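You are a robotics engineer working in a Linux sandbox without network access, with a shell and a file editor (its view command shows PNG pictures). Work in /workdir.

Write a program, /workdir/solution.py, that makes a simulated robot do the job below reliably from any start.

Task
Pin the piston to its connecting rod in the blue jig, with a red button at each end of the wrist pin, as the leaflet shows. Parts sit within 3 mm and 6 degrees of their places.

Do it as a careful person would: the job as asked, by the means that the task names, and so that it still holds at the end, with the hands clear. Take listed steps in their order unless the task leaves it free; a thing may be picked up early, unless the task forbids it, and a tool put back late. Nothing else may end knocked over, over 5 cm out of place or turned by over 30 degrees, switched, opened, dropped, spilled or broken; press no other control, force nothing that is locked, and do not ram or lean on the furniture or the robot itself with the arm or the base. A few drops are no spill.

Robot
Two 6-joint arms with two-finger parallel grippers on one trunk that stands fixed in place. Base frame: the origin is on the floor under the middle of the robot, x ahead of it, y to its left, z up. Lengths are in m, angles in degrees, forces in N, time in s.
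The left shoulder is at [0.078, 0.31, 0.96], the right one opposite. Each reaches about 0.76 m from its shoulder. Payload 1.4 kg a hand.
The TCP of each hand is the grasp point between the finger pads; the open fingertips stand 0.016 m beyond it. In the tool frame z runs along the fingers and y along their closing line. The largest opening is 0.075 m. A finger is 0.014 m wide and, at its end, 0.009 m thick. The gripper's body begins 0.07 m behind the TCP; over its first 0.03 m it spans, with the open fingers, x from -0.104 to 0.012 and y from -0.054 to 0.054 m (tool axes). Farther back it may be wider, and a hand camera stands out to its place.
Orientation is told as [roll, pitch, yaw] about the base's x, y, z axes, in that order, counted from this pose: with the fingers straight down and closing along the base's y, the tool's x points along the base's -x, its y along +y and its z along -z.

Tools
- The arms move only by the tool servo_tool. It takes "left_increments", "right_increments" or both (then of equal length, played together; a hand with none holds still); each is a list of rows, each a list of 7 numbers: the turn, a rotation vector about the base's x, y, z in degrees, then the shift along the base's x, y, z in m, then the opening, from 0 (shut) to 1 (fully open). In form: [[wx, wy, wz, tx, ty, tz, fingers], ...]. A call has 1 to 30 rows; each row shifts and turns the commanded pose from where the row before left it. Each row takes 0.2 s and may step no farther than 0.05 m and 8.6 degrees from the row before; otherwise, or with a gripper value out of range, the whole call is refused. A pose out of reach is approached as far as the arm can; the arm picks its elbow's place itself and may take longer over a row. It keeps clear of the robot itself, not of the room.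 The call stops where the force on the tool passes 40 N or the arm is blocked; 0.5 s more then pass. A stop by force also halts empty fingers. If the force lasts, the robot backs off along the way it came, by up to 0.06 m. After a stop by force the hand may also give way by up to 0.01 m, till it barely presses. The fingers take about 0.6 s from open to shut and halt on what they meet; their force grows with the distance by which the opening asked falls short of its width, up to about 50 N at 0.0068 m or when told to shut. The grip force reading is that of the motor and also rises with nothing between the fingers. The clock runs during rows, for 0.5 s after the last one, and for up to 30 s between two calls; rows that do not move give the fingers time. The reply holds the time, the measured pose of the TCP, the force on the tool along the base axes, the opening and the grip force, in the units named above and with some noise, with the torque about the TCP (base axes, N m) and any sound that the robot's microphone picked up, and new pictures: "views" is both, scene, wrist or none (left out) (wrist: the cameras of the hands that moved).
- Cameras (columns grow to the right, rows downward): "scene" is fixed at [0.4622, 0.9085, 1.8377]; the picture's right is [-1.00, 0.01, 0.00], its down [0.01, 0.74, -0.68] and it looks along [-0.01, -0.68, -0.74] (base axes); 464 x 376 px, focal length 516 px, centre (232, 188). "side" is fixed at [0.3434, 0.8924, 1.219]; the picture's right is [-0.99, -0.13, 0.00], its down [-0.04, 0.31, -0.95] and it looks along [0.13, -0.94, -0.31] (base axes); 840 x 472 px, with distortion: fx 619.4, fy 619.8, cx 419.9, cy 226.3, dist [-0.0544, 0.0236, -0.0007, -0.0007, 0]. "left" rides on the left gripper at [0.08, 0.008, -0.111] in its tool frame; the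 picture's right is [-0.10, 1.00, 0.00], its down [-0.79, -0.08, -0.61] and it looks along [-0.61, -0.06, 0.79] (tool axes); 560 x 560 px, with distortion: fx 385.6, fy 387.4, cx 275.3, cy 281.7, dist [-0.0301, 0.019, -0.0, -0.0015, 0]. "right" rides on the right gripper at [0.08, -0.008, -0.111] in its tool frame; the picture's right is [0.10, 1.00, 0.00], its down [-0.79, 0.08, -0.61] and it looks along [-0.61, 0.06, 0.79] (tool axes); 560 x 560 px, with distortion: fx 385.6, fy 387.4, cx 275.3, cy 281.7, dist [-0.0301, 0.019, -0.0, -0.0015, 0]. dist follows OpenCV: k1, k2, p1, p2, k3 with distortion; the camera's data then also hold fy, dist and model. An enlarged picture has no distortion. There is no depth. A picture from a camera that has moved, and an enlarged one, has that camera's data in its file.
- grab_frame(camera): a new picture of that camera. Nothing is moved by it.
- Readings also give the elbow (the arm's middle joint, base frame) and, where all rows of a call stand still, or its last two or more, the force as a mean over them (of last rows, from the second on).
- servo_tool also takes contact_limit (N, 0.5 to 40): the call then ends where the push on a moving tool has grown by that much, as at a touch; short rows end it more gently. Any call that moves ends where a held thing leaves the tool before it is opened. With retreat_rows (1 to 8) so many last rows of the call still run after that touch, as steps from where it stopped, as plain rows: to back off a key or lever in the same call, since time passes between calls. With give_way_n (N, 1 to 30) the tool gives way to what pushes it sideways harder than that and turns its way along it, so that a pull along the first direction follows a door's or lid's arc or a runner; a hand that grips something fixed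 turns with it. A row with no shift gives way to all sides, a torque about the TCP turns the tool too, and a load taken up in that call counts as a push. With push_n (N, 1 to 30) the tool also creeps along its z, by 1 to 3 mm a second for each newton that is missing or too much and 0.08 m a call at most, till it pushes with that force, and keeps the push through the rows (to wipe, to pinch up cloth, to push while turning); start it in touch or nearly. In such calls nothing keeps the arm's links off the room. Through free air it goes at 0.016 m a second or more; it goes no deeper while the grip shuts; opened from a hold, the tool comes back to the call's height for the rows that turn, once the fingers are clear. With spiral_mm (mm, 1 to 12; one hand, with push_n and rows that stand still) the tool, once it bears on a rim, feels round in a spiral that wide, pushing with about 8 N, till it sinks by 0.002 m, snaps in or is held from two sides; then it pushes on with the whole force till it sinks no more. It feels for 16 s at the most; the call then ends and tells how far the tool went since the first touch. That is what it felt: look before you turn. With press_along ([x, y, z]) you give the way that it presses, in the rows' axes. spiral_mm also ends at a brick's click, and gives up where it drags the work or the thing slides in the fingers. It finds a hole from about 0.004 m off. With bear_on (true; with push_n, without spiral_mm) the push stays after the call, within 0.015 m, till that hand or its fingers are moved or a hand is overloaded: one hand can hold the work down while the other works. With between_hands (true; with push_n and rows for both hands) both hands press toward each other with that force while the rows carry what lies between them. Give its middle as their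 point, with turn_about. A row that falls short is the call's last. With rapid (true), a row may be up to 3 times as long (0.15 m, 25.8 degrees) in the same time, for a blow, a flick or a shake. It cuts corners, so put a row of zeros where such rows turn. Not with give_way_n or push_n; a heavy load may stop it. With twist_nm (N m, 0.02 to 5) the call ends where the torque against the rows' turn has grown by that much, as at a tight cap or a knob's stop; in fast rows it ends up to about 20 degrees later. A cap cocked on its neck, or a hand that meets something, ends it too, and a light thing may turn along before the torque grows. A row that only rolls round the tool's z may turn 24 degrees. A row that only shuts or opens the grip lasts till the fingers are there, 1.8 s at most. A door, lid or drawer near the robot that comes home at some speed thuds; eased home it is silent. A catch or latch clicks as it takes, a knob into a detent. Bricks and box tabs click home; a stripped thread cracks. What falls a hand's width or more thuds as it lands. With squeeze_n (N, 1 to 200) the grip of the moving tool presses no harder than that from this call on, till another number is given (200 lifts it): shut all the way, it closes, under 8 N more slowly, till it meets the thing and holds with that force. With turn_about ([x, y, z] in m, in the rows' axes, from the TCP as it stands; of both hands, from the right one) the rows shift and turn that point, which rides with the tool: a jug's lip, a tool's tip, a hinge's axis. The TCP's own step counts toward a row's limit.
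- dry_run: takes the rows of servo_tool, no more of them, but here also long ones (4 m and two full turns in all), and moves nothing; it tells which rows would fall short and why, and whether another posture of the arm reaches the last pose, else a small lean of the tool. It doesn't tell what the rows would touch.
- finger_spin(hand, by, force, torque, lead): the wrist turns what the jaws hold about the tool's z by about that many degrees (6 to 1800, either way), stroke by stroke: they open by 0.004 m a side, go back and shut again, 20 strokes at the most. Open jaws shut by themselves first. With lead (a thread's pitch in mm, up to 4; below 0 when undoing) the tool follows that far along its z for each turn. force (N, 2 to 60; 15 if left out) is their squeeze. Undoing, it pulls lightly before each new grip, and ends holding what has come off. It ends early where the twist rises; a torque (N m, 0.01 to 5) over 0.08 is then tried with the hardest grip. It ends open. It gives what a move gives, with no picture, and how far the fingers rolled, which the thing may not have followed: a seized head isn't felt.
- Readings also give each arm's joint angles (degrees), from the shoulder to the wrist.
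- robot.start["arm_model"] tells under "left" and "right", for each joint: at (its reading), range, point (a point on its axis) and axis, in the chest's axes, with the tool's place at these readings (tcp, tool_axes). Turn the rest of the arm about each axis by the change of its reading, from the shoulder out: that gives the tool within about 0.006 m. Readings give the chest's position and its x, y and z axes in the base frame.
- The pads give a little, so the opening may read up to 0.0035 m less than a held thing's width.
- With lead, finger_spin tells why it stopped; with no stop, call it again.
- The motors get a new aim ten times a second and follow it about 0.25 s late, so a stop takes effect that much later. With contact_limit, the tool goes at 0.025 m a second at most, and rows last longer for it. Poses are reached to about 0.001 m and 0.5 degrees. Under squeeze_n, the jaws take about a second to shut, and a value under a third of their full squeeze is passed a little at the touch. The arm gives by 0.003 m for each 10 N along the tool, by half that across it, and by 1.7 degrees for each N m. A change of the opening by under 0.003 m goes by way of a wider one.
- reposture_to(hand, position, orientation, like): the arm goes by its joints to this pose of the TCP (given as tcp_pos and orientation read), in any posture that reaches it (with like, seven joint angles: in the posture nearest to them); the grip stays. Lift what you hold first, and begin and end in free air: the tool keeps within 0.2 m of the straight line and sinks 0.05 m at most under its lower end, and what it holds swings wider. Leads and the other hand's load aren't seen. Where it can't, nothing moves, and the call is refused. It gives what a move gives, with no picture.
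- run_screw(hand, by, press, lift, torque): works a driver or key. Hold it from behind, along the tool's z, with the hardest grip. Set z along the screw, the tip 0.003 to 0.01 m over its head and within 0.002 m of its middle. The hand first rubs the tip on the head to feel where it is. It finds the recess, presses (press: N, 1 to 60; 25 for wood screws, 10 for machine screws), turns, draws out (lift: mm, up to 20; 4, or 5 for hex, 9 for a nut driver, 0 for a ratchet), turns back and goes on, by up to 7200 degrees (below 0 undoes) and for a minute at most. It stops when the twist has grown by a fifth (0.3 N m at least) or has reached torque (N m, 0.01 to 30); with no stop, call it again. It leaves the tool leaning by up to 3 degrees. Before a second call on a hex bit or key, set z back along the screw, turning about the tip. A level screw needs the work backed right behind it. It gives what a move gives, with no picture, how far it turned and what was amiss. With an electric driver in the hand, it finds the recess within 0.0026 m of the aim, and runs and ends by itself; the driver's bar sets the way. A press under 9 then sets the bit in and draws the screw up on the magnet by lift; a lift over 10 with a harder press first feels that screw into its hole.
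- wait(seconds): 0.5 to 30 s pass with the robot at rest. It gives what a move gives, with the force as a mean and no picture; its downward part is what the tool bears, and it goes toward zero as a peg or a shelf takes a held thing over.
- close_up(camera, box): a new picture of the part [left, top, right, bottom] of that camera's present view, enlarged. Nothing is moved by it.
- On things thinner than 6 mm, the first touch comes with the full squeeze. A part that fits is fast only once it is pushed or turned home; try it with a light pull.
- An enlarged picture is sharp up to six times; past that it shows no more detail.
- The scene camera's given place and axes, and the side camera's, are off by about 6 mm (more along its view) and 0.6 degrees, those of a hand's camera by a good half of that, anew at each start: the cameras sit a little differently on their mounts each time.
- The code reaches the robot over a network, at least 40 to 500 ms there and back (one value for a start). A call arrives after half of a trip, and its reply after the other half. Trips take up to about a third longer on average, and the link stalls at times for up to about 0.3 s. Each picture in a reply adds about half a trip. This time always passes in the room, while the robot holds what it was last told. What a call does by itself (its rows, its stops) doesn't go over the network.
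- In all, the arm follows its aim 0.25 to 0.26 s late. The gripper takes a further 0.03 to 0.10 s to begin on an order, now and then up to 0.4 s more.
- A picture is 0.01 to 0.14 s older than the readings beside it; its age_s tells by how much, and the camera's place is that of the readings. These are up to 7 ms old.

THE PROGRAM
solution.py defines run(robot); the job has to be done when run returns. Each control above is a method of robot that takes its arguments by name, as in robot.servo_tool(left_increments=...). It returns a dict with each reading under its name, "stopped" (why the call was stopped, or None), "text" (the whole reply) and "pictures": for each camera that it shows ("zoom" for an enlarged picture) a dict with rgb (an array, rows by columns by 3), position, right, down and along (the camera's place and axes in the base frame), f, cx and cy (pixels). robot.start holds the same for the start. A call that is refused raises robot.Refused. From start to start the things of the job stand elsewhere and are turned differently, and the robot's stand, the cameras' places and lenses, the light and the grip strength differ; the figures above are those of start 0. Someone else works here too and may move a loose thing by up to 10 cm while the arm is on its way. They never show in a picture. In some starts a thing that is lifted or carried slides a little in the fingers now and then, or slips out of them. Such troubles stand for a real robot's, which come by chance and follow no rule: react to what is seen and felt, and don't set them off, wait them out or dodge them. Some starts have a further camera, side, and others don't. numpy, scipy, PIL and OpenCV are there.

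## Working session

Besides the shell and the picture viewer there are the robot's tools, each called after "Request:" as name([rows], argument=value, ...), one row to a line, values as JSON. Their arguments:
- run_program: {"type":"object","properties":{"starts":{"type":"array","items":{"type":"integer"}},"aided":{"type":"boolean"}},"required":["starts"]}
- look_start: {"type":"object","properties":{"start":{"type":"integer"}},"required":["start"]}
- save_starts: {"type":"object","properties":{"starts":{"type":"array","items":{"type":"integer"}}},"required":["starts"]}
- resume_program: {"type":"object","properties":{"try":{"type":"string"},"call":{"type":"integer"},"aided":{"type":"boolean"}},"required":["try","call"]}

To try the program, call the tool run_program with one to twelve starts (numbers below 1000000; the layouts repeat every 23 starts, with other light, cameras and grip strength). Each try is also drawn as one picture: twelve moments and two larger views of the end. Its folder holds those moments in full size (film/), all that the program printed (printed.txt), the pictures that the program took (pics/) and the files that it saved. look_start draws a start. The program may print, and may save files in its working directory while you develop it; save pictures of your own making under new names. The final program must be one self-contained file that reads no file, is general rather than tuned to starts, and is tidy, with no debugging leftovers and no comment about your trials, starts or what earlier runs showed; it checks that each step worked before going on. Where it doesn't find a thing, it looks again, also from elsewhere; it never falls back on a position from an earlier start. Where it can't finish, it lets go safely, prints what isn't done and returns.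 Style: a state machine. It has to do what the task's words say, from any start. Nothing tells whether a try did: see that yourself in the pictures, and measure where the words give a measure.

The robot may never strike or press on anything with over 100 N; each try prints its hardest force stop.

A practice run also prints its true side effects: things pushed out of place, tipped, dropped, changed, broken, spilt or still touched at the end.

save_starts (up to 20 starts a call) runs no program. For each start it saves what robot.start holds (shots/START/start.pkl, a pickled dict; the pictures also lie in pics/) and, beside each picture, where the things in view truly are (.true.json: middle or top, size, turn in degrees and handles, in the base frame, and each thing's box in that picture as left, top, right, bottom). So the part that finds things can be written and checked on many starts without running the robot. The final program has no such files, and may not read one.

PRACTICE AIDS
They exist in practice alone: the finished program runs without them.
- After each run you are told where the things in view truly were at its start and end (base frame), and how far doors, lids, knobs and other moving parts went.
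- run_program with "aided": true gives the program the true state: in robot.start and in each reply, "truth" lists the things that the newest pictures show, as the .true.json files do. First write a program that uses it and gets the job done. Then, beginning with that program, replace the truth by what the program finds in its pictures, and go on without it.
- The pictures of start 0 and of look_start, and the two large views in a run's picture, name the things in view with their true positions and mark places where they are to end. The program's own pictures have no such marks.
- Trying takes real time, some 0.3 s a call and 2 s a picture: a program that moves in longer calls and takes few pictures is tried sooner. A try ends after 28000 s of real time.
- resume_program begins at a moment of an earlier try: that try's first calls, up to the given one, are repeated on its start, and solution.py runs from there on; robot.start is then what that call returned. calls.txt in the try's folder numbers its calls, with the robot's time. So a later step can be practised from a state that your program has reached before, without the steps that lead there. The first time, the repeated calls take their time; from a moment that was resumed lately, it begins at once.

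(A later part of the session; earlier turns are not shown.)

```bash
cd /workdir && ls && wc -l src/* && cat dev/mk.sh && cat dev/wrap.py
```

```text
__pycache__
dev
pics
runs
shots
solution.py
src
start0
  220 src/10_geom.py
   94 src/20_shapes.py
  352 src/30_fit.py
  130 src/35_find.py
   80 src/40_kin.py
  155 src/45_arm.py
  276 src/50_world.py
  242 src/60_plan.py
  380 src/70_job.py
 1929 total
#!/bin/bash
# mk.sh 'json options'  -> dev build;  mk.sh final -> clean build
cd /workdir
if [ "$1" = final ]; then cat src/[0-9]*.py > solution.py; else cat src/[0-9]*.py dev/wrap.py > solution.py; echo "${1:-{\}}" > dev/opt.json; fi
python3 -m py_compile solution.py && echo built $(wc -l < solution.py) $(cat dev/opt.json)


# ================================================================ development only
import pickle, json, os, time, traceback, io
cv2.setNumThreads(1)
np.set_printoptions(precision=1, suppress=True, linewidth=200)
U6=np.array([1e3,1e3,1e3,57.3,57.3,57.3])
OPT=json.load(open('/workdir/dev/opt.json'))
T0=time.time()
LOG=open('log.txt','w',buffering=1)
def log(*a): print(*a,file=LOG)
class Proxy:
    all_truth=[]
    def __init__(s,robot): s.r,s.start,s.n,s.Refused,s.truth,s.t=robot,robot.start,0,robot.Refused,[],0
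    def __getattr__(s,name):
        f=getattr(s.r,name)
        def call(**kw):
            s.n+=1; rep=f(**kw); s.t=rep.get('t',s.t); s.last=rep
            if rep.get('pictures') and 'truth' in rep: s.truth=s.truth[-12:]+[(s.n,t) for t in rep['truth']]; s.all_truth.append((s.n,rep['truth']))
            if rep.get('stopped') or 'sound' in rep and rep['sound']: log('   !!',s.n,rep.get('stopped'),rep.get('sound'))
            if name in ('servo_tool','wait'):
                odd=[l for l in rep['text'].split('\n') if l and not l.startswith(('t:','left_','right_','chest','left joints allow','stops so far','right joints allow','truth'))]
                if odd: log('   TEXT',s.n,' | '.join(odd)[:400])
            return rep
        return call
KINDS={k.name:k for k in (JIG,CRADLE,STRIP,PISTON,ROD,PIN,BUTTON)}
class Pk(pickle.Pickler):
    def persistent_id(s,o):
        if isinstance(o,Proxy): return ('robot',)
        if isinstance(o,Kind): return ('kind',o.name)
        if isinstance(o,Step): return ('step',STEPS.index(o))
        if isinstance(o,Shape):
            for k in KINDS.values():
                if k.shape is o: return ('shape',k.name)
        if isinstance(o,type) and globals().get(o.__name__) is o and o.__module__==Job.__module__: return ('class',o.__name__)
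        if isinstance(o,functools._lru_cache_wrapper): return ('fwd',)
class Un(pickle.Unpickler):
    def persistent_load(s,p):
        return {'robot':lambda:s.robot,'kind':lambda n:KINDS[n],'shape':lambda n:KINDS[n].shape,'class':lambda n:globals()[n],'fwd':lambda:None,'step':lambda i:STEPS[i]}[p[0]](*p[1:])
def thaw(path,robot):
    u=Un(open(path,'rb')); u.robot=robot; job,state,n=u.load()
    robot.start=pickle.load(open(os.path.dirname(path)+'/start.pkl','rb')); robot.n=n
    for a in job.world.arms: a.joints.forward=functools.lru_cache(maxsize=32)(a.chain.forward)
    fresh=Job(robot)
    for k,v in fresh.__dict__.items(): job.__dict__.setdefault(k,v)
    for t in job.world.things: t.__dict__.setdefault('missing',False)
    if job.world.ground: job.world.ground.__dict__.setdefault('wall',REGION[0, 1] + CELL * ((job.world.ground.bare.sum(0) > 5).argmax() - 0.5))
    for k,v in fresh.world.__dict__.items(): job.world.__dict__.setdefault(k,v)
    for a,b in zip(job.world.arms,fresh.world.arms):
        for k,v in b.__dict__.items(): a.__dict__.setdefault(k,v)
    return job,state
def overlay(view,things,extra=()):
    im=view.rgb.copy()
    for b in (*things,*extra):
        o=Outline(view,b,things,500)
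        for u in np.rint(o.pixels).astype(int): im[u[1],u[0]]=(0,255,0) if b in things else (255,255,0)
    return im
def true_err(W,b):
    R=W.robot; c=apply(b.T,[{PISTON:-0.0085,ROD:0.0835}.get(b.kind,0),0,0]); ts=[np.array(x['centre']) for n,x in R.truth if n>=R.n-1 and x['name'].endswith(b.kind.name)]
    return min((c-x for x in ts),key=np.linalg.norm)*1e3 if ts else None
def wrapm(cls,name):
    def deco(f):
        old=getattr(cls,name); g=lambda s,*a,**k: f(old,s,*a,**k); g.__name__=name; setattr(cls,name,g)
    return deco
def save_views(W,views,tag=''):
    for i,v in enumerate(views): cv2.imwrite(f'v{W.robot.n:03d}_{i}{tag}.jpg',overlay(v,W.things,[a.hand for a in W.arms if a.camera is v.camera])[::-1,::-1,::-1],[1,88])
def keep_look(W,views,tag='lk'):
    raw=[v.rgb for v in views]; mem=[v.memory for v in views]
    for v in views: v.rgb,v.memory=cv2.imencode('.png',v.rgb)[1],{}
    with open(f'{tag}_{W.robot.n:03d}.pkl','wb') as f: Pk(f).dump(((JOB,views),None,W.robot.n))
    for v,r,m in zip(views,raw,mem): v.rgb,v.memory=r,m
@wrapm(World,'look')
def _(old,W,*views):
    keep_look(W,views); t=time.time(); lost=old(W,*views); save_views(W,views)
    log(f'  look #{W.robot.n} {time.time()-t:.1f}s',' '.join(f'{b.kind.name[:3]}{b.quality:.2f}/{b.shown:.1f}' for b in W.things if getattr(b,'shown',0)>0.05),'LOST '+str([b.kind.name for b in lost]) if lost else '',
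        *(['err',true_err(W,JOB.part)] if W.robot.truth and JOB.part else []))
    return lost
@wrapm(World,'take_stock')
def _(old,W,views):
    keep_look(W,views,'sv'); t=time.time()
    try: old(W,views)
    finally: save_views(W,views,'s')
    log(f'  stock {time.time()-t:.0f}s',*[f'{b.kind.name} {b.p*1e3} up{angle(b.T[:3,2],Z):.0f};' for b in W.things])
@wrapm(Job,'offset')
def _(old,J,step,part):
    r=old(J,step,part); log(f'    offset depth {r[0]*1e3:.1f} (mouth {step.mouth*1e3:.0f}) aside {r[1]*1e3} tilt {r[2]:.1f}'); return r
def tell(T):
    z=T[:3,2]; return '(%.2f %.2f lean %.0f to %.0f%s)'%(T[0,3],T[1,3],angle(z,-Z),heading(z),'' if T[2,0]<0 else ' back')
@wrapm(Planner,'route')
def _(old,P,*a,**k):
    t=time.time(); legs=old(P,*a,**k); log(f'  route {time.time()-t:.1f}s',' | '.join(f'{a.side[0]} w{g.width:.0f} {tell(A@g.T)}->{tell(B@g.T)}' for a,g,A,B in legs)); return legs
@wrapm(Planner,'way')
def _(old,P,arm,q):
    t=time.time(); r=old(P,arm,q); log(f'  way {arm.side[0]} {time.time()-t:.1f}s to {tell(arm.pose_at(q))} n{len(r[0])} lack {r[1]*1e3:.0f}'); return r
@wrapm(Arm,'follow')
def _(old,A,st,*a,**k):
    T=A.pose_at(st[-1]); g0=gap(A.hand.T,T)*U6
    try: old(A,st,*a,**k)
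    finally:
        g=gap(A.hand.T,T)*U6; f=k.get('force')
        log(f'  move #{A.robot.n} {A.side[0]} want {g0[:3]} left {g[:3]} {np.linalg.norm(g[3:]):.1f}d bias {np.degrees(A.bias)} F {A.force}',*(['push',np.array(f,float)] if f is not None else []),f'w{A.width:.1f}')
        DATA.write(json.dumps([A.side,A.q.tolist(),A.aim.tolist(),f is not None,A.held.kind.name if A.bearing else None,A.held.value.tolist() if A.bearing else None,A.force.tolist(),A.robot.last[A.side+'_torque']])+'\n')
DATA=open('moves.txt','w',buffering=1)
@wrapm(Job,'attempt')
def _(old,J,state):
    R=J.world.robot; log(f'== {state.__name__} #{R.n} t={R.t:.0f} cpu={time.process_time():.0f} step {len(J.fitted)}')
    with open(f'cp_{R.n}.pkl','wb') as f: Pk(f).dump((J,state.__name__,R.n))
    if [state.__name__,len(J.fitted)]==OPT.get('stop') or J.setbacks>=OPT.get('setbacks',99) or time.time()-T0>OPT.get('minutes',999)*60: return None
    return old(J,state)
_print=print
def print(*a,**k):
    if 'file' not in k: _print('  >>',*a,file=LOG)
    _print(*a,**k)
def run(robot):
    global JOB
    R=Proxy(robot)
    try:
        if OPT.get('resume'): JOB,state=thaw(OPT['resume'],R)
        else: JOB,state=Job(R),'survey'
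        pickle.dump(R.start,open('start.pkl','wb'))
        if OPT.get('script'): exec(open(OPT['script']).read(),globals())
        else: JOB.run(getattr(JOB,OPT.get('state') or state))
    except Exception: log(traceback.format_exc()); _print(traceback.format_exc()[-600:])
    json.dump(R.all_truth,open('truth.json','w')); log('end',R.n,R.t,time.process_time())
```

```bash
cd /workdir && cat src/10_geom.py src/20_shapes.py
```

```text
import copy
import functools
import itertools

import cv2
import numpy as np
from scipy import ndimage
from scipy.spatial.distance import cdist
from scipy.spatial.transform import Rotation

MM = 1e-3
X, Y, Z = np.eye(3)


class Setback(Exception):
    """A step did not go as meant."""


# ---------------------------------------------------------------- poses

def unit(v):
    return v / np.maximum(np.linalg.norm(v, axis=-1, keepdims=True), 1e-12)


def turn(axis, degrees):
    return cv2.Rodrigues(unit(np.asarray(axis, float)) * np.radians(degrees))[0]


def rotvec(R):
    return Rotation.from_matrix(R).as_rotvec()


def square_up(R):
    u, _, vt = np.linalg.svd(R)
    return u @ vt


def pose(p=(0, 0, 0), R=None):
    T = np.eye(4)
    T[:3, 3] = p
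    if R is not None:
        T[:3, :3] = R
    return T


def inv(T):
    return pose(-T[:3, :3].T @ T[:3, 3], T[:3, :3].T)


def apply(T, points):
    return np.asarray(points) @ T[:3, :3].T + T[:3, 3]


def moved(T, step):
    """T shifted by step[:3] and turned by step[3:] about its own origin."""
    step = np.r_[step, np.zeros(6 - len(step))]
    return pose(T[:3, 3] + step[:3], cv2.Rodrigues(step[3:])[0] @ T[:3, :3])


def gap(A, B):
    """The step that takes pose A to pose B."""
    return np.r_[B[:3, 3] - A[:3, 3], rotvec(B[:3, :3] @ A[:3, :3].T)]


def swing(a, b):
    """The smallest rotation that takes direction a to direction b."""
    axis = np.cross(a, b)
    if np.linalg.norm(axis) < 1e-9:
        return np.eye(3) if a @ b > 0 else turn(np.cross(a, [0.6, 0.48, 0.64]), 180)
    return turn(axis, np.degrees(np.arctan2(np.linalg.norm(axis), a @ b)))


def angle(a, b):
    return np.degrees(np.arccos(np.clip(unit(a) @ unit(b), -1, 1)))


def heading(v):
    return np.degrees(np.arctan2(v[1], v[0]))


def wrap(degrees, period=360):
    return (degrees + period / 2) % period - period / 2


def spread(shift_mm, turn_degrees):
    """A covariance of a pose from its standard deviations."""
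    return np.diag(np.r_[np.ones(3) * shift_mm * MM, np.radians(np.ones(3) * turn_degrees)] ** 2)


def hinged(cov, lever):
    """The same covariance for an origin that lies at lever from the centre of the turns."""
    J = np.eye(6)
    J[:3, 3:] = np.cross(np.eye(3), lever).T
    return J @ cov @ J.T


# ---------------------------------------------------------------- shapes

def circle(r, n=48, centre=(0, 0), span=None):
    a = np.arange(n) * 2 * np.pi / n if span is None else np.radians(np.linspace(*span, n))
    return np.c_[centre[0] + r * np.cos(a), centre[1] + r * np.sin(a)]


def rectangle(x0, x1, y0, y1, r=0.0):
    if r == 0:
        return np.array([[x1, y1], [x0, y1], [x0, y0], [x1, y0]], float)
    corners = rectangle(x0 + r, x1 - r, y0 + r, y1 - r)
    return np.vstack([circle(r, 4, c, (90 * i, 90 * i + 90)) for i, c in enumerate(corners)])


def ring(outline, level, axis=2):
    return np.insert(np.asarray(outline, float), axis, level, axis=1)


class Shape:
    """Edges for matching pictures and convex solids for hiding and clearance. Built in mm."""

    def __init__(self, skin=-0.3):
        self.skin = skin * MM
        self.edge_list, self.solid_list, self.corner_list = [], [], []

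    def loft(self, rings, edges=True, solid=True):
        P = np.array(rings, float) * MM
        Q = np.roll(P, -1, 1)
        area = np.cross(P[0] - P[0].mean(0), Q[0] - P[0].mean(0)).sum(0)
        sign = np.sign(area @ (P[-1].mean(0) - P[0].mean(0)))
        sides = unit(sign * np.cross(Q[1:] - P[:-1], P[1:] - Q[:-1]))
        cap = np.broadcast_to(unit(sign * area), (1, *P.shape[1:]))
        N = np.concatenate([-cap, sides, cap])
        if edges:
            for group in ((P, Q, N[:-1], N[1:]), (P[:-1], P[1:], np.roll(sides, 1, 1), sides)):
                self.edge_list.append(np.stack(group, -2).reshape(-1, 4, 3))
        if solid:
            normals = np.vstack([N[0, :1], N[-1, :1], sides.reshape(-1, 3)])
            self.solid_list.append(np.c_[normals, (P.reshape(-1, 3) @ normals.T).max(0)])
            self.corner_list.append(P.reshape(-1, 3))
        return self

    def prism(self, outline, low, high, axis=2, **flags):
        return self.loft([ring(outline, low, axis), ring(outline, high, axis)], **flags)

    def box(self, x0, x1, y0, y1, z0, z1, r=0.0, **flags):
        if r == 0:
            return self.prism(rectangle(x0, x1, y0, y1), z0, z1, **flags)
        steps = [(r * (1 - np.sin(a)), r * (1 - np.cos(a))) for a in np.radians([5, 30, 60, 90])]
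        levels = [(i, z0 + h) for i, h in steps] + [(i, z1 - h) for i, h in steps[::-1]]
        rings = [ring(rectangle(x0 + i, x1 - i, y0 + i, y1 - i, r - i), z) for i, z in levels]
        i = 0.45 * r
        return self.loft(rings, solid=False).box(x0 + i, x1 - i, y0 + i, y1 - i, z0 + i, z1 - i, edges=False)

    def lathe(self, profile, centre=(0, 0), axis=2, n=48, **flags):
        return self.loft([ring(circle(r, n, centre), h, axis) for r, h in profile], **flags)

    def line(self, points, normals, closed=True):
        """An outline drawn on a face."""
        P = np.array(points, float) * MM
        N = np.broadcast_to(normals, P.shape)
        E = np.stack([P, np.roll(P, -1, 0), N, 0 * N], 1)
        self.edge_list.append(E if closed else E[:-1])
        return self

    def done(self):
        E = np.concatenate(self.edge_list)
        self.a, self.b, self.n1, self.n2 = E.transpose(1, 0, 2)
        self.drawn = ~self.n2.any(1)
        self.crease = (self.n1 * self.n2).sum(1) < np.cos(np.radians(33))
        self.planes = np.vstack(self.solid_list)
        self.firsts = np.cumsum([0] + [len(s) for s in self.solid_list[:-1]])
        self.corners = np.vstack(self.corner_list)
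        self.middle = (self.corners.min(0) + self.corners.max(0)) / 2
        self.radius = np.linalg.norm(self.corners - self.middle, axis=1).max()
        return self

    def facing(self, eye):
        """The edges that would show from the eye if nothing stood before them."""
        sight = unit(eye - (self.a + self.b) / 2)
        front1, front2 = (self.n1 * sight).sum(1), (self.n2 * sight).sum(1)
        return np.flatnonzero(np.where(self.drawn, front1 > 0.15, ((front1 > 0) != (front2 > 0)) | self.crease & (front1 > 0)))

    def distance(self, points):
        """A lower bound of the distance to the solids; negative inside."""
        d = points @ self.planes[:, :3].T - self.planes[:, 3]
        return np.maximum.reduceat(d, self.firsts, 1).min(1)

    def hides(self, points, eye, skin=0.15 * MM):
        """Whether the solids, shrunk by skin, stand between each point and the eye."""
        ray = eye - points
        along = np.clip(((self.middle - points) * ray).sum(1) / (ray * ray).sum(1), 0, 1)
        near = np.linalg.norm(points + along[:, None] * ray - self.middle, axis=1) < self.radius - min(skin, 0)
        hidden = np.zeros(len(points), bool)
        if near.any():
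            planes = self.planes.astype(np.float32)
            a = points[near].astype(np.float32) @ planes[:, :3].T - (planes[:, 3] - np.float32(skin))
            b = (self.planes[:, :3] @ eye - self.planes[:, 3] + skin).astype(np.float32)
            with np.errstate(divide='ignore', invalid='ignore'):
                t = a / (a - b)
            enter = np.maximum.reduceat(np.where(a > 0, np.where(b > 0, 2, t), 0), self.firsts, 1)
            leave = np.minimum.reduceat(np.where((b > 0) & (a <= 0), t, 1), self.firsts, 1)
            hidden[near] = (enter < leave).any(1)
        return hidden


class Balls:
    """A rough shape made of balls (x, y, z, radius; in m)."""

    skin = 0.0

    def __init__(self, balls):
        self.centres, self.radii = balls[:, :3], balls[:, 3]
        self.middle = self.centres.mean(0)
        self.radius = (np.linalg.norm(self.centres - self.middle, axis=1) + self.radii).max()

    def distance(self, points):
        return (np.linalg.norm(points[:, None] - self.centres, axis=2) - self.radii).min(1)

    def hides(self, points, eye, skin):
        ray, offset = points - eye, self.centres - eye
        square = (ray * ray).sum(1, keepdims=True)
        along = np.clip(ray @ offset.T / square, 0, 1)
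        return ((offset ** 2).sum(1) - along * (2 * ray @ offset.T - along * square) < self.radii ** 2).any(1)


# ---------------------------------------------------------------- the things (mm)

def piston_shape():
    """Origin on the pin's bore; x from crown to skirt, z along the bore."""
    s = Shape().lathe([(50.2, -38.2), (51, -37.4), (51, -18.6)], axis=0, n=72)
    for x in (-33.6, -32.2, -29.1, -27.7, -24.9, -21.0):
        s.line(ring(circle(51, 72), x, 0), ring(circle(1, 72), 0, 0))
    boss = [(-18.6, -19.1), (13.3, -19.1), (19.2, -13.2), (19.2, 13.2), (13.3, 19.1), (-18.6, 19.1)]
    for g in (1, -1):
        s.prism(boss, g * 13.1, g * 49.8)
        s.line(ring(circle(12.2), g * 49.8), g * Z).line(ring(circle(12.2), g * 13.1), -g * Z)
        outer, inner = (g * circle(r, 17, span=(-39.8, 39.8)) for r in (51, 46.4))
        s.prism(np.vstack([outer, inner[::-1]]), -18.6, 20.9, axis=0, solid=False)
        for k in range(0, 16, 4):
            s.prism([*outer[k:k + 5:2], 1.003 * inner[k + 4], 1.003 * inner[k]], -18.6, 20.9, axis=0, edges=False)
        arc = g * circle(51, 13, span=(-28, 28))
        patch = np.vstack([ring(arc, -14.1, 0), ring(arc[::-1], 17, 0)])
        s.line(patch, unit(patch * [0, 1, 1]))
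        for h in (1, -1):
            s.box(-18.6, 12.8, h * 19.1, h * 40, g * 26.4, g * 30.9)
    return s.done()


def rod_shape():
    """Origin in the middle of the small end; x towards the big end, z along the bores."""
    s = Shape().lathe([(15.9, -12), (17.2, -10.7), (17.2, 10.7), (15.9, 12)])
    side = np.vstack([circle(37, 12, span=(0, 55)), [(21, 44), (-21, 44)], circle(37, 12, span=(125, 180))])
    s.prism(np.vstack([side[:-1], -side[:-1]]) + [145.4, 0], -12, 12, solid=False)
    s.lathe([(37, -12), (37, 12)], centre=(145.4, 0), n=24, edges=False).box(124.4, 166.4, -44, 44, -12, 12, edges=False)
    flank = np.array([(12, 9), (100.3, 12.8), (118, 24.9)])
    s.prism(np.vstack([flank, flank[::-1] * [1, -1]]), -7.3, 7.3, solid=False)
    for part in (flank[:2], flank[1:]):
        s.prism(np.vstack([part, part[::-1] * [1, -1]]), -7.3, 7.3, edges=False)
    for g in (1, -1):
        for outline in (circle(12.2), circle(13.6), circle(28.1, 64, (145.4, 0))):
            s.line(ring(outline, g * 12), g * Z)
        s.line(ring([(26, -5.3), (98, -8.6), (98, 8.6), (26, 5.3)], g * 7.3), g * Z)
        s.lathe([(6, 166.4), (6, 174)], centre=(g * 36, 0), axis=0, n=6, edges=False)
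    return s.done()


def plug_shape(radius, half, chamfer, hole):
    s = Shape().lathe([(radius - chamfer, -half), (radius, chamfer - half), (radius, half - chamfer), (radius - chamfer, half)])
    return s.line(ring(circle(hole), half), Z).line(ring(circle(hole), -half), -Z).done()


def add_seat(s, top):
    """The pads and V-blocks on which the piston lies."""
    s.box(-19.3, 23.6, -20.7, 20.7, top, top + 2.8).box(-38, -19.8, -14.9, 14.9, top, top + 1.5)
    for g in (1, -1):
        s.prism([(g * 21.2, top), (g * 53.4, top), (g * 53.4, top + 30.1), (g * 50.6, top + 30.1)], -37.6, -20.1, axis=0)
    return s


def jig_shape():
    """Origin under the peg; x towards the platform for the big end."""
    s = add_seat(Shape().box(-59.3, 233.4, -61.3, 61.3, 0, 12.2, 1.5), 12.2)
    s.box(-49.5, -38.7, -29.5, 29.5, 12.2, 34.5, 1.5).box(117.6, 226.5, -51.4, 51.4, 12.2, 51.4, 1)
    for g in (1, -1):
        s.box(117.6, 226.5, g * 47.6, g * 51.3, 51.4, 57)
    s.lathe([(1.95, 15), (1.95, 23.1), (1.15, 23.9)], n=16)
    return s.line(ring(rectangle(127, 217.3, 21.5, 39.8), -51.4, 1), -Y).done()


def cradle_shape():
    return add_seat(Shape().box(-49.2, 34.4, -57.2, 57.2, 0, 7.6, 1.5), 7.6).done()


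def strip_shape():
    s = Shape().box(-68.6, 68.6, -20.9, 20.9, 0, 7.6, 1.5).lathe([(6.5, 7.6), (6.5, 21), (4.2, 22.7)], n=24)
    for x in (-47.8, 47.8):
        s.lathe([(1.9, 7.6), (1.9, 15), (1, 16)], centre=(x, 0), n=12)
    return s.done()


FINGER = np.array([(15, -4.7, 7.1, -0.25, 2.65), (-11.4, -28.8, 7.2, 0.8, 7.3), (-28, -42.2, 7.3, 1.5, 14.2),
                   (-45, -72, 8, 2, 26), (-61, -94, 8, 2, 26)])  # z, from x, to x, inner and outer face


@functools.lru_cache(maxsize=32)
def hand_shape(width):
    """The gripper in its tool frame; only the outline of the fingers' ends is matched."""
    s, h = Shape(skin=-1.5), width / 2
    for g in (1, -1):
        rings = [ring(rectangle(x0, x1, g * (h + inner), g * (h + outer)), z) for z, x0, x1, inner, outer in FINGER]
        s.loft(rings[:3], solid=False)
        for k in range(len(rings) - 1):
            s.loft(rings[k:k + 2], edges=False)
    s.edge_list = [E[E[:, :2, 2].max(1) > FINGER[2, 0] * MM + 1e-6] for E in s.edge_list]
    s.box(-98, 10, -h - 22, h + 22, -70, -55, edges=False).box(-104, 12, -54, 54, -100, -70, edges=False).done()
    s.crease[:] = False
    return s
```

```bash
cd /workdir && cat src/30_fit.py
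```

```text
# ---------------------------------------------------------------- pictures

class Node:
    """A pose told in its parent's frame, and the shape that rides on it."""

    def __init__(self, value, shape=None, parent=None):
        self.value, self.shape, self.parent, self.owner = value, shape, parent, self

    @property
    def local(self):
        return self.owner.value

    def under(self, parent):
        """A node with another parent that goes on sharing this one's value."""
        twin = copy.copy(self)
        twin.parent = parent
        return twin

    @property
    def T(self):
        return self.local if self.parent is None else self.parent.T @ self.local

    @property
    def p(self):
        return self.T[:3, 3]

    def chain(self):
        return [self] + ([] if self.parent is None else self.parent.chain())

    def step(self, change):
        self.value = moved(self.value, change)

    def towards(self, value):
        return gap(self.value, value)

    def slopes(self, points, directions):
        """How far points that ride on this node go along the directions for each part of a step."""
        axes = np.eye(3) if self.parent is None else self.parent.T[:3, :3]
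        return np.hstack([directions @ axes, np.cross(points - self.p, directions) @ axes])

    def frozen(self):
        return Node(self.T, self.shape)

    def distance(self, points):
        return self.shape.distance(apply(inv(self.T), points))

    def hides(self, points, eye, skin=None):
        back = inv(self.T)
        return self.shape.hides(apply(back, points), apply(back, eye), self.shape.skin if skin is None else skin)


def ramp(x, zero, one):
    return np.clip((x - zero) / (one - zero), 0, 1)


def remembered(method):
    def recall(self, key):
        if (method, key) not in self.memory:
            self.memory[method, key] = method(self, key).astype(np.float16)
        return self.memory[method, key]
    return recall


class View:
    """An undistorted picture, the node of the camera that took it, and the arms that stood in its way."""

    def __init__(self, picture, camera, screens=(), tint=None, zone=(np.zeros(3), np.inf)):
        self.camera, self.screens, self.rgb = camera, list(screens), np.ascontiguousarray(picture['rgb'])
        self.zone = zone  # the ball within which edges are matched
        if tint is not None:
            self.tint = tint
        self.f, self.centre = picture['f'], np.array([picture['cx'], picture['cy']]) - 0.5
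        if 'dist' in picture:
            K = np.array([[self.f, 0, self.centre[0]], [0, picture['fy'], self.centre[1]], [0, 0, 1]])
            square = K.copy()
            square[1, 1] = self.f
            self.rgb = cv2.undistort(self.rgb, K, np.array(picture['dist'], float), None, square)
        self.size = np.array(self.rgb.shape[1::-1])
        self.memory = {}

    def project(self, points):
        q = apply(inv(self.camera.T), points)
        return self.centre + self.f * q[..., :2] / np.maximum(q[..., 2:], 1e-3)

    def slopes(self, points, directions):
        """How the points' pixels move along directions of the picture as the points move."""
        C = self.camera.T
        q = apply(inv(C), points)
        depth = np.maximum(q[:, 2:], 1e-3)
        return np.c_[directions, -(directions * q[:, :2] / depth).sum(1)] * self.f / depth @ C[:3, :3].T

    def inside(self, pixels, margin=3):
        return ((pixels >= margin) & (pixels <= self.size - 1 - margin)).all(-1)

    def sees(self, points, screens=()):
        seen = self.inside(self.project(points))
        for screen in (*self.screens, *screens):
            if seen.any():
                seen[seen] = ~screen.hides(points[seen], self.camera.p)
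        return seen

    def smooth(self, scale, rows=slice(None), columns=slice(None)):
        return cv2.GaussianBlur(self.rgb[rows, columns].astype(np.float32), (0, 0), 0.6 * scale)

    def sample(self, image, pixels):
        cells = np.clip(np.rint(pixels), 0, self.size - 1).astype(int)
        return image[cells[..., 1], cells[..., 0]].astype(np.float32)

    def tint(self):
        """The camera's colour cast, read from the grey gripper at the foot of a hand's picture."""
        w, h = self.size
        patch = np.log(self.smooth(2)[-h // 7:, w // 3:2 * w // 3] + 8)
        return np.median(-np.diff(patch).reshape(-1, 2), axis=0)

    @remembered
    def colour(self, name):
        """For each pixel, how well it has the named colour."""
        a, b = np.moveaxis(-np.diff(np.log(self.smooth(2) + 8)) - self.tint, 2, 0)
        if name == 'red':
            return ramp(a - np.maximum(b, 0), 0.15, 0.35)
        if name == 'blue':
            return ramp(a + b, -0.15, -0.3)
        if name == 'grey':
            return ramp(a + b, 0.29, 0.21) * ramp(a + b, -0.3, -0.15) * ramp(abs(a), 0.22, 0.13)
        if name == 'wood':
            return ramp(np.hypot(a - 0.125, b - 0.2), 0.11, 0.07)
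        return np.ones_like(a)

    @remembered
    def edges(self, level):
        """For each of eight directions, how near each cell of level x level pixels is to an edge across it."""
        small = cv2.resize(self.smooth(max(level, 1.5)), None, fx=1 / level, fy=1 / level, interpolation=cv2.INTER_AREA)
        gx, gy = (colour_step(cv2.Sobel(small, -1, *d) / 4, 2 * small) for d in ((1, 0), (0, 1)))
        xx, xy, yy = (gx * gx).sum(2), (gx * gy).sum(2), (gy * gy).sum(2)
        power, facing = xx + yy, np.arctan2(2 * xy, xx - yy)
        strength = power / (power + (0.05 * level ** 0.5) ** 2)
        maps = []
        for k in range(8):
            m = (strength * np.maximum(np.cos(facing - k * np.pi / 4), 0) ** 1.5).astype(np.float32)
            maps.append(cv2.GaussianBlur(m, (0, 0), 0.7) - 0.8 * cv2.GaussianBlur(m, (0, 0), 5))
        return np.array(maps) / 0.5

    def evidence(self, level, pixels, normals):
        maps = self.edges(level)
        k = np.rint(np.arctan2(normals[..., 1], normals[..., 0]) * 8 / np.pi).astype(np.int32) % 8
        u, v = (np.clip((pixels[..., i] + 0.5) / level, 0, maps.shape[2 - i] - 1).astype(np.int32) for i in (0, 1))
        return maps.ravel()[(k * maps.shape[1] + v) * maps.shape[2] + u].astype(np.float32)


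def colour_step(difference, total):
    """A change of colour relative to the brightness, with a change of hue counting more than one of shade."""
    step = difference / (total + 50) * 2
    grey = step.mean(-1, keepdims=True)
    return np.concatenate([grey, 1.15 * (step - grey)], -1)


class Outline:
    """Evenly spaced points on those edges of a body that a view can see."""

    def __init__(self, view, body, screens=(), most=300):
        self.view, self.body = view, body
        S, T, eye = body.shape, body.T, view.camera.p
        chosen = S.facing(apply(inv(T), eye))
        ends = view.project(apply(T, np.stack([S.a[chosen], S.b[chosen]])))
        length = np.minimum(np.linalg.norm(ends[1] - ends[0], axis=1), 1500) + 1e-9
        total = np.cumsum(length)
        spacing = max(3, total[-1] / (6 * most))
        marks = np.arange(spacing / 2, total[-1], spacing)
        k = np.searchsorted(total, marks)
        edge, part = chosen[k], 1 - (total[k] - marks) / length[k]
        local = S.a[edge] + part[:, None] * (S.b - S.a)[edge]
        world = apply(T, local)
        keep = np.flatnonzero(view.inside(view.project(world)) & (np.linalg.norm(world - view.zone[0], axis=1) < view.zone[1]))
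        share = len(keep) / max(len(world), 1)
        keep = keep[::1 + len(keep) // (2 * most)]
        keep = keep[~body.hides(world[keep], eye, 0.15 * MM)]
        exposed = len(keep)
        for screen in (*view.screens, *screens):
            if screen is not body:
                keep = keep[~screen.hides(world[keep], eye)]
        self.share = share * len(keep) / max(exposed, 1)
        self.edge, self.part, self.local = edge[keep], part[keep], local[keep]
        self.pixels = view.project(world[keep])
        self.normal = unit((ends[1] - ends[0])[k[keep]])[:, ::-1] * [1, -1]
        self.grain = max(1.0, 0.4 * MM * view.f / np.linalg.norm(apply(T, S.middle) - eye))

    def __len__(self):
        return len(self.local)

    @property
    def points(self):
        return apply(self.body.T, self.local)

    def search(self, reach):
        """Find the picture's strongest edges within reach (pixels) across each point."""
        scale = 1 if reach <= 6 else 2 if reach <= 18 else 4
        n = int(np.ceil(reach / scale)) + 2
        offsets = np.arange(-n, n + 1) * float(scale)
        line = self.pixels[:, None] + offsets[:, None] * self.normal[:, None]
        along = scale * self.normal[:, None, ::-1] * [1, -1]
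        low, high = np.maximum(self.pixels.min(0) - reach - 6 * scale, 0).astype(int), (self.pixels.max(0) + reach + 7 * scale).astype(int)
        patch = self.view.smooth(scale, slice(low[1], high[1]), slice(low[0], high[0]))
        colour = sum(cv2.remap(patch, (line - low + k * along).astype(np.float32), None, cv2.INTER_LINEAR,
                               borderMode=cv2.BORDER_REPLICATE) for k in (-1.5, 0, 1.5)) / 3
        g = np.linalg.norm(colour_step(colour[:, 2:] - colour[:, :-2], colour[:, 2:] + colour[:, :-2]), axis=2)
        left, mid, right = g[:, :-2], g[:, 1:-1], g[:, 2:]
        peak = np.where((mid > left) & (mid >= right) & (mid > 0.025), mid, 0)
        best = np.argsort(-peak, 1)[:, :5]
        shift = 0.5 * (left - right) / np.minimum(left - 2 * mid + right, -1e-9)
        strength = np.take_along_axis(peak, best, 1)
        self.found = np.take_along_axis(offsets[2:-2] + scale * np.clip(shift, -0.5, 0.5), best, 1)
        self.strength = strength ** 2 / (strength ** 2 + 0.07 ** 2) * np.sqrt(strength / (strength[:, :1] + 1e-9))

    def misfit(self, width):
        """Each point's distance from the edge found for it, and its weight."""
        miss = self.found - ((self.view.project(self.points) - self.pixels) * self.normal).sum(1)[:, None]
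        odds = self.strength * np.exp(-0.5 * (miss / width) ** 2)
        total = odds.sum(1)
        return (odds * miss).sum(1) / (total + 1e-9), total / (total + 0.15)

    def agreement(self):
        """The share of the points that lie on an edge of the picture."""
        return float(self.misfit(0.9 * self.grain)[1].mean())


def agreement(outlines, doubt=0.0):
    shares = np.array([o.share for o in outlines])
    return float(shares @ [o.agreement() for o in outlines] / (shares.sum() + doubt)) if outlines else 0.0


# ---------------------------------------------------------------- what is known

class Belief:
    """A set of nodes with their joint covariance, corrected by laying shapes on the edges of pictures."""

    def __init__(self):
        self.nodes, self.P = [], np.zeros((0, 0))
        self.random = np.random.default_rng(0)

    def rows(self, node):
        i = self.nodes.index(node)
        return slice(6 * i, 6 * i + 6)

    def reset(self, node, cov):
        if node not in self.nodes:
            self.nodes.append(node)
            self.P = np.pad(self.P, (0, 6))
        self.loosen(node, cov, keep=0)

    def loosen(self, node, cov, keep=1.0):
        rows = self.rows(node)
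        self.P[rows] *= keep
        self.P[:, rows] *= keep
        self.P[rows, rows] += cov

    def drop(self, node):
        if node in self.nodes:
            self.P = np.delete(np.delete(self.P, self.rows(node), 0), self.rows(node), 1)
            self.nodes.remove(node)

    def save(self):
        return [node.value for node in self.nodes], self.P.copy()

    def extended(self, saved):
        """A saved state together with the nodes that have been added since."""
        values, P = self.save()
        P[:len(saved[1]), :len(saved[1])] = saved[1]
        return saved[0] + values[len(saved[0]):], P

    def restore(self, saved):
        self.P = saved[1].copy()
        for node, value in zip(self.nodes, saved[0]):
            node.value = value

    def slopes(self, body, observer, points, directions):
        """How far points of a body go along the directions, as seen from the observer, with each unknown."""
        J = np.zeros((len(points), len(self.P)))
        for sign, start in ((1, body), (-1, observer)):
            for node in start.chain():
                if node.owner in self.nodes:
                    J[:, self.rows(node.owner)] += sign * node.slopes(points, directions)
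        return J

    def pixel_slopes(self, outline, directions):
        points = outline.points
        return self.slopes(outline.body, outline.view.camera, points, outline.view.slopes(points, directions))

    def shift(self, change):
        for node, step in zip(self.nodes, change.reshape(-1, 6)):
            node.step(step)

    def seed(self, outlines):
        """Try many states within the uncertainty and go to the one whose outlines meet most edges."""
        root = np.linalg.cholesky(self.P)
        thin = [slice(None, None, 1 + len(o) // 90) for o in outlines]
        moves = [np.stack([self.pixel_slopes(o, np.tile(d, (len(o), 1)))[t] @ root for d in np.eye(2)], 1)
                 for o, t in zip(outlines, thin)]
        stacked = np.concatenate(moves).reshape(-1, len(root))
        _, sizes, modes = np.linalg.svd(stacked, full_matrices=False)
        sizes, modes = sizes[:8] / np.sqrt(len(stacked) / 2), modes[:8]
        if sizes[0] < 1.5 * min(o.grain for o in outlines):
            return
        guesses, width = np.zeros((1, len(modes))), np.full(len(modes), 1.2)
        for count in (4000, 2000, 1000):
            level = int(np.clip(np.ceil((width * sizes).max() / 5), 2, 6))
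            trials = guesses[self.random.integers(len(guesses), size=count)] + self.random.normal(0, width, (count, len(modes)))
            score = -0.003 * (trials ** 2).sum(1)
            for o, t, move in zip(outlines, thin, moves):
                pixels = o.pixels[t] + np.einsum('kn,pcn->kpc', trials, move @ modes.T, optimize=True)
                score += o.view.evidence(level, pixels, o.normal[t]).mean(1) / len(outlines)
            guesses, width = trials[np.argsort(-score)[:12]], np.minimum(0.5 * width, 0.8 * level / sizes)
        self.shift(root @ modes.T @ guesses[0])

    def align(self, body, observer, T):
        """Go to the likeliest state in which the observer has the body at T."""
        corners = np.repeat(0.1 * np.eye(3), 3, 0)
        for _ in range(4):
            J = self.slopes(body, observer, apply(body.T, corners), np.tile(np.eye(3), (3, 1)))
            miss = (apply(observer.T @ T, corners[::3]) - apply(body.T, corners[::3])).ravel()
            self.shift(self.P @ J.T @ np.linalg.solve(J @ self.P @ J.T + (0.5 * MM) ** 2 * np.eye(9), miss))

    def fit(self, views, bodies, screens=(), reaches=(9, 5, 3), prior=None):
        """Correct the state till the bodies' edges lie on those of the views; returns their outlines.

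        With prior, a saved state, the present one is only the place to start from."""
        def outlines(most):
            return [o for o in (Outline(view, body, screens, most) for view in views for body in bodies) if len(o) >= 8]

        means, P = prior or self.save()
        H = info = np.linalg.inv(P)
        seen = [] if prior else outlines(150)
        if seen:
            self.seed(seen)
        for reach in reaches:
            seen = outlines(300 if reach == reaches[-1] else 150)
            for o in seen:
                o.search(reach * o.grain)
            slopes = [self.pixel_slopes(o, o.normal) for o in seen]
            for width in np.maximum(reach * np.array([0.45, 0.35, 0.27, 0.2]), 0.8):
                H, g = info.copy(), info @ np.concatenate([n.towards(m) for n, m in zip(self.nodes, means)])
                for o, J in zip(seen, slopes):
                    miss, weight = o.misfit(width * o.grain)
                    weight = weight / (o.grain ** 2 * (0.3 + 0.5 * width ** 2) * max(1, len(o) / 60))
                    H += J.T @ (J * weight[:, None])
                    g += J.T @ (weight * miss)
                self.shift(np.linalg.solve(H, g))
        self.P = np.linalg.inv(H)
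        self.P = (self.P + self.P.T) / 2
        return seen
```

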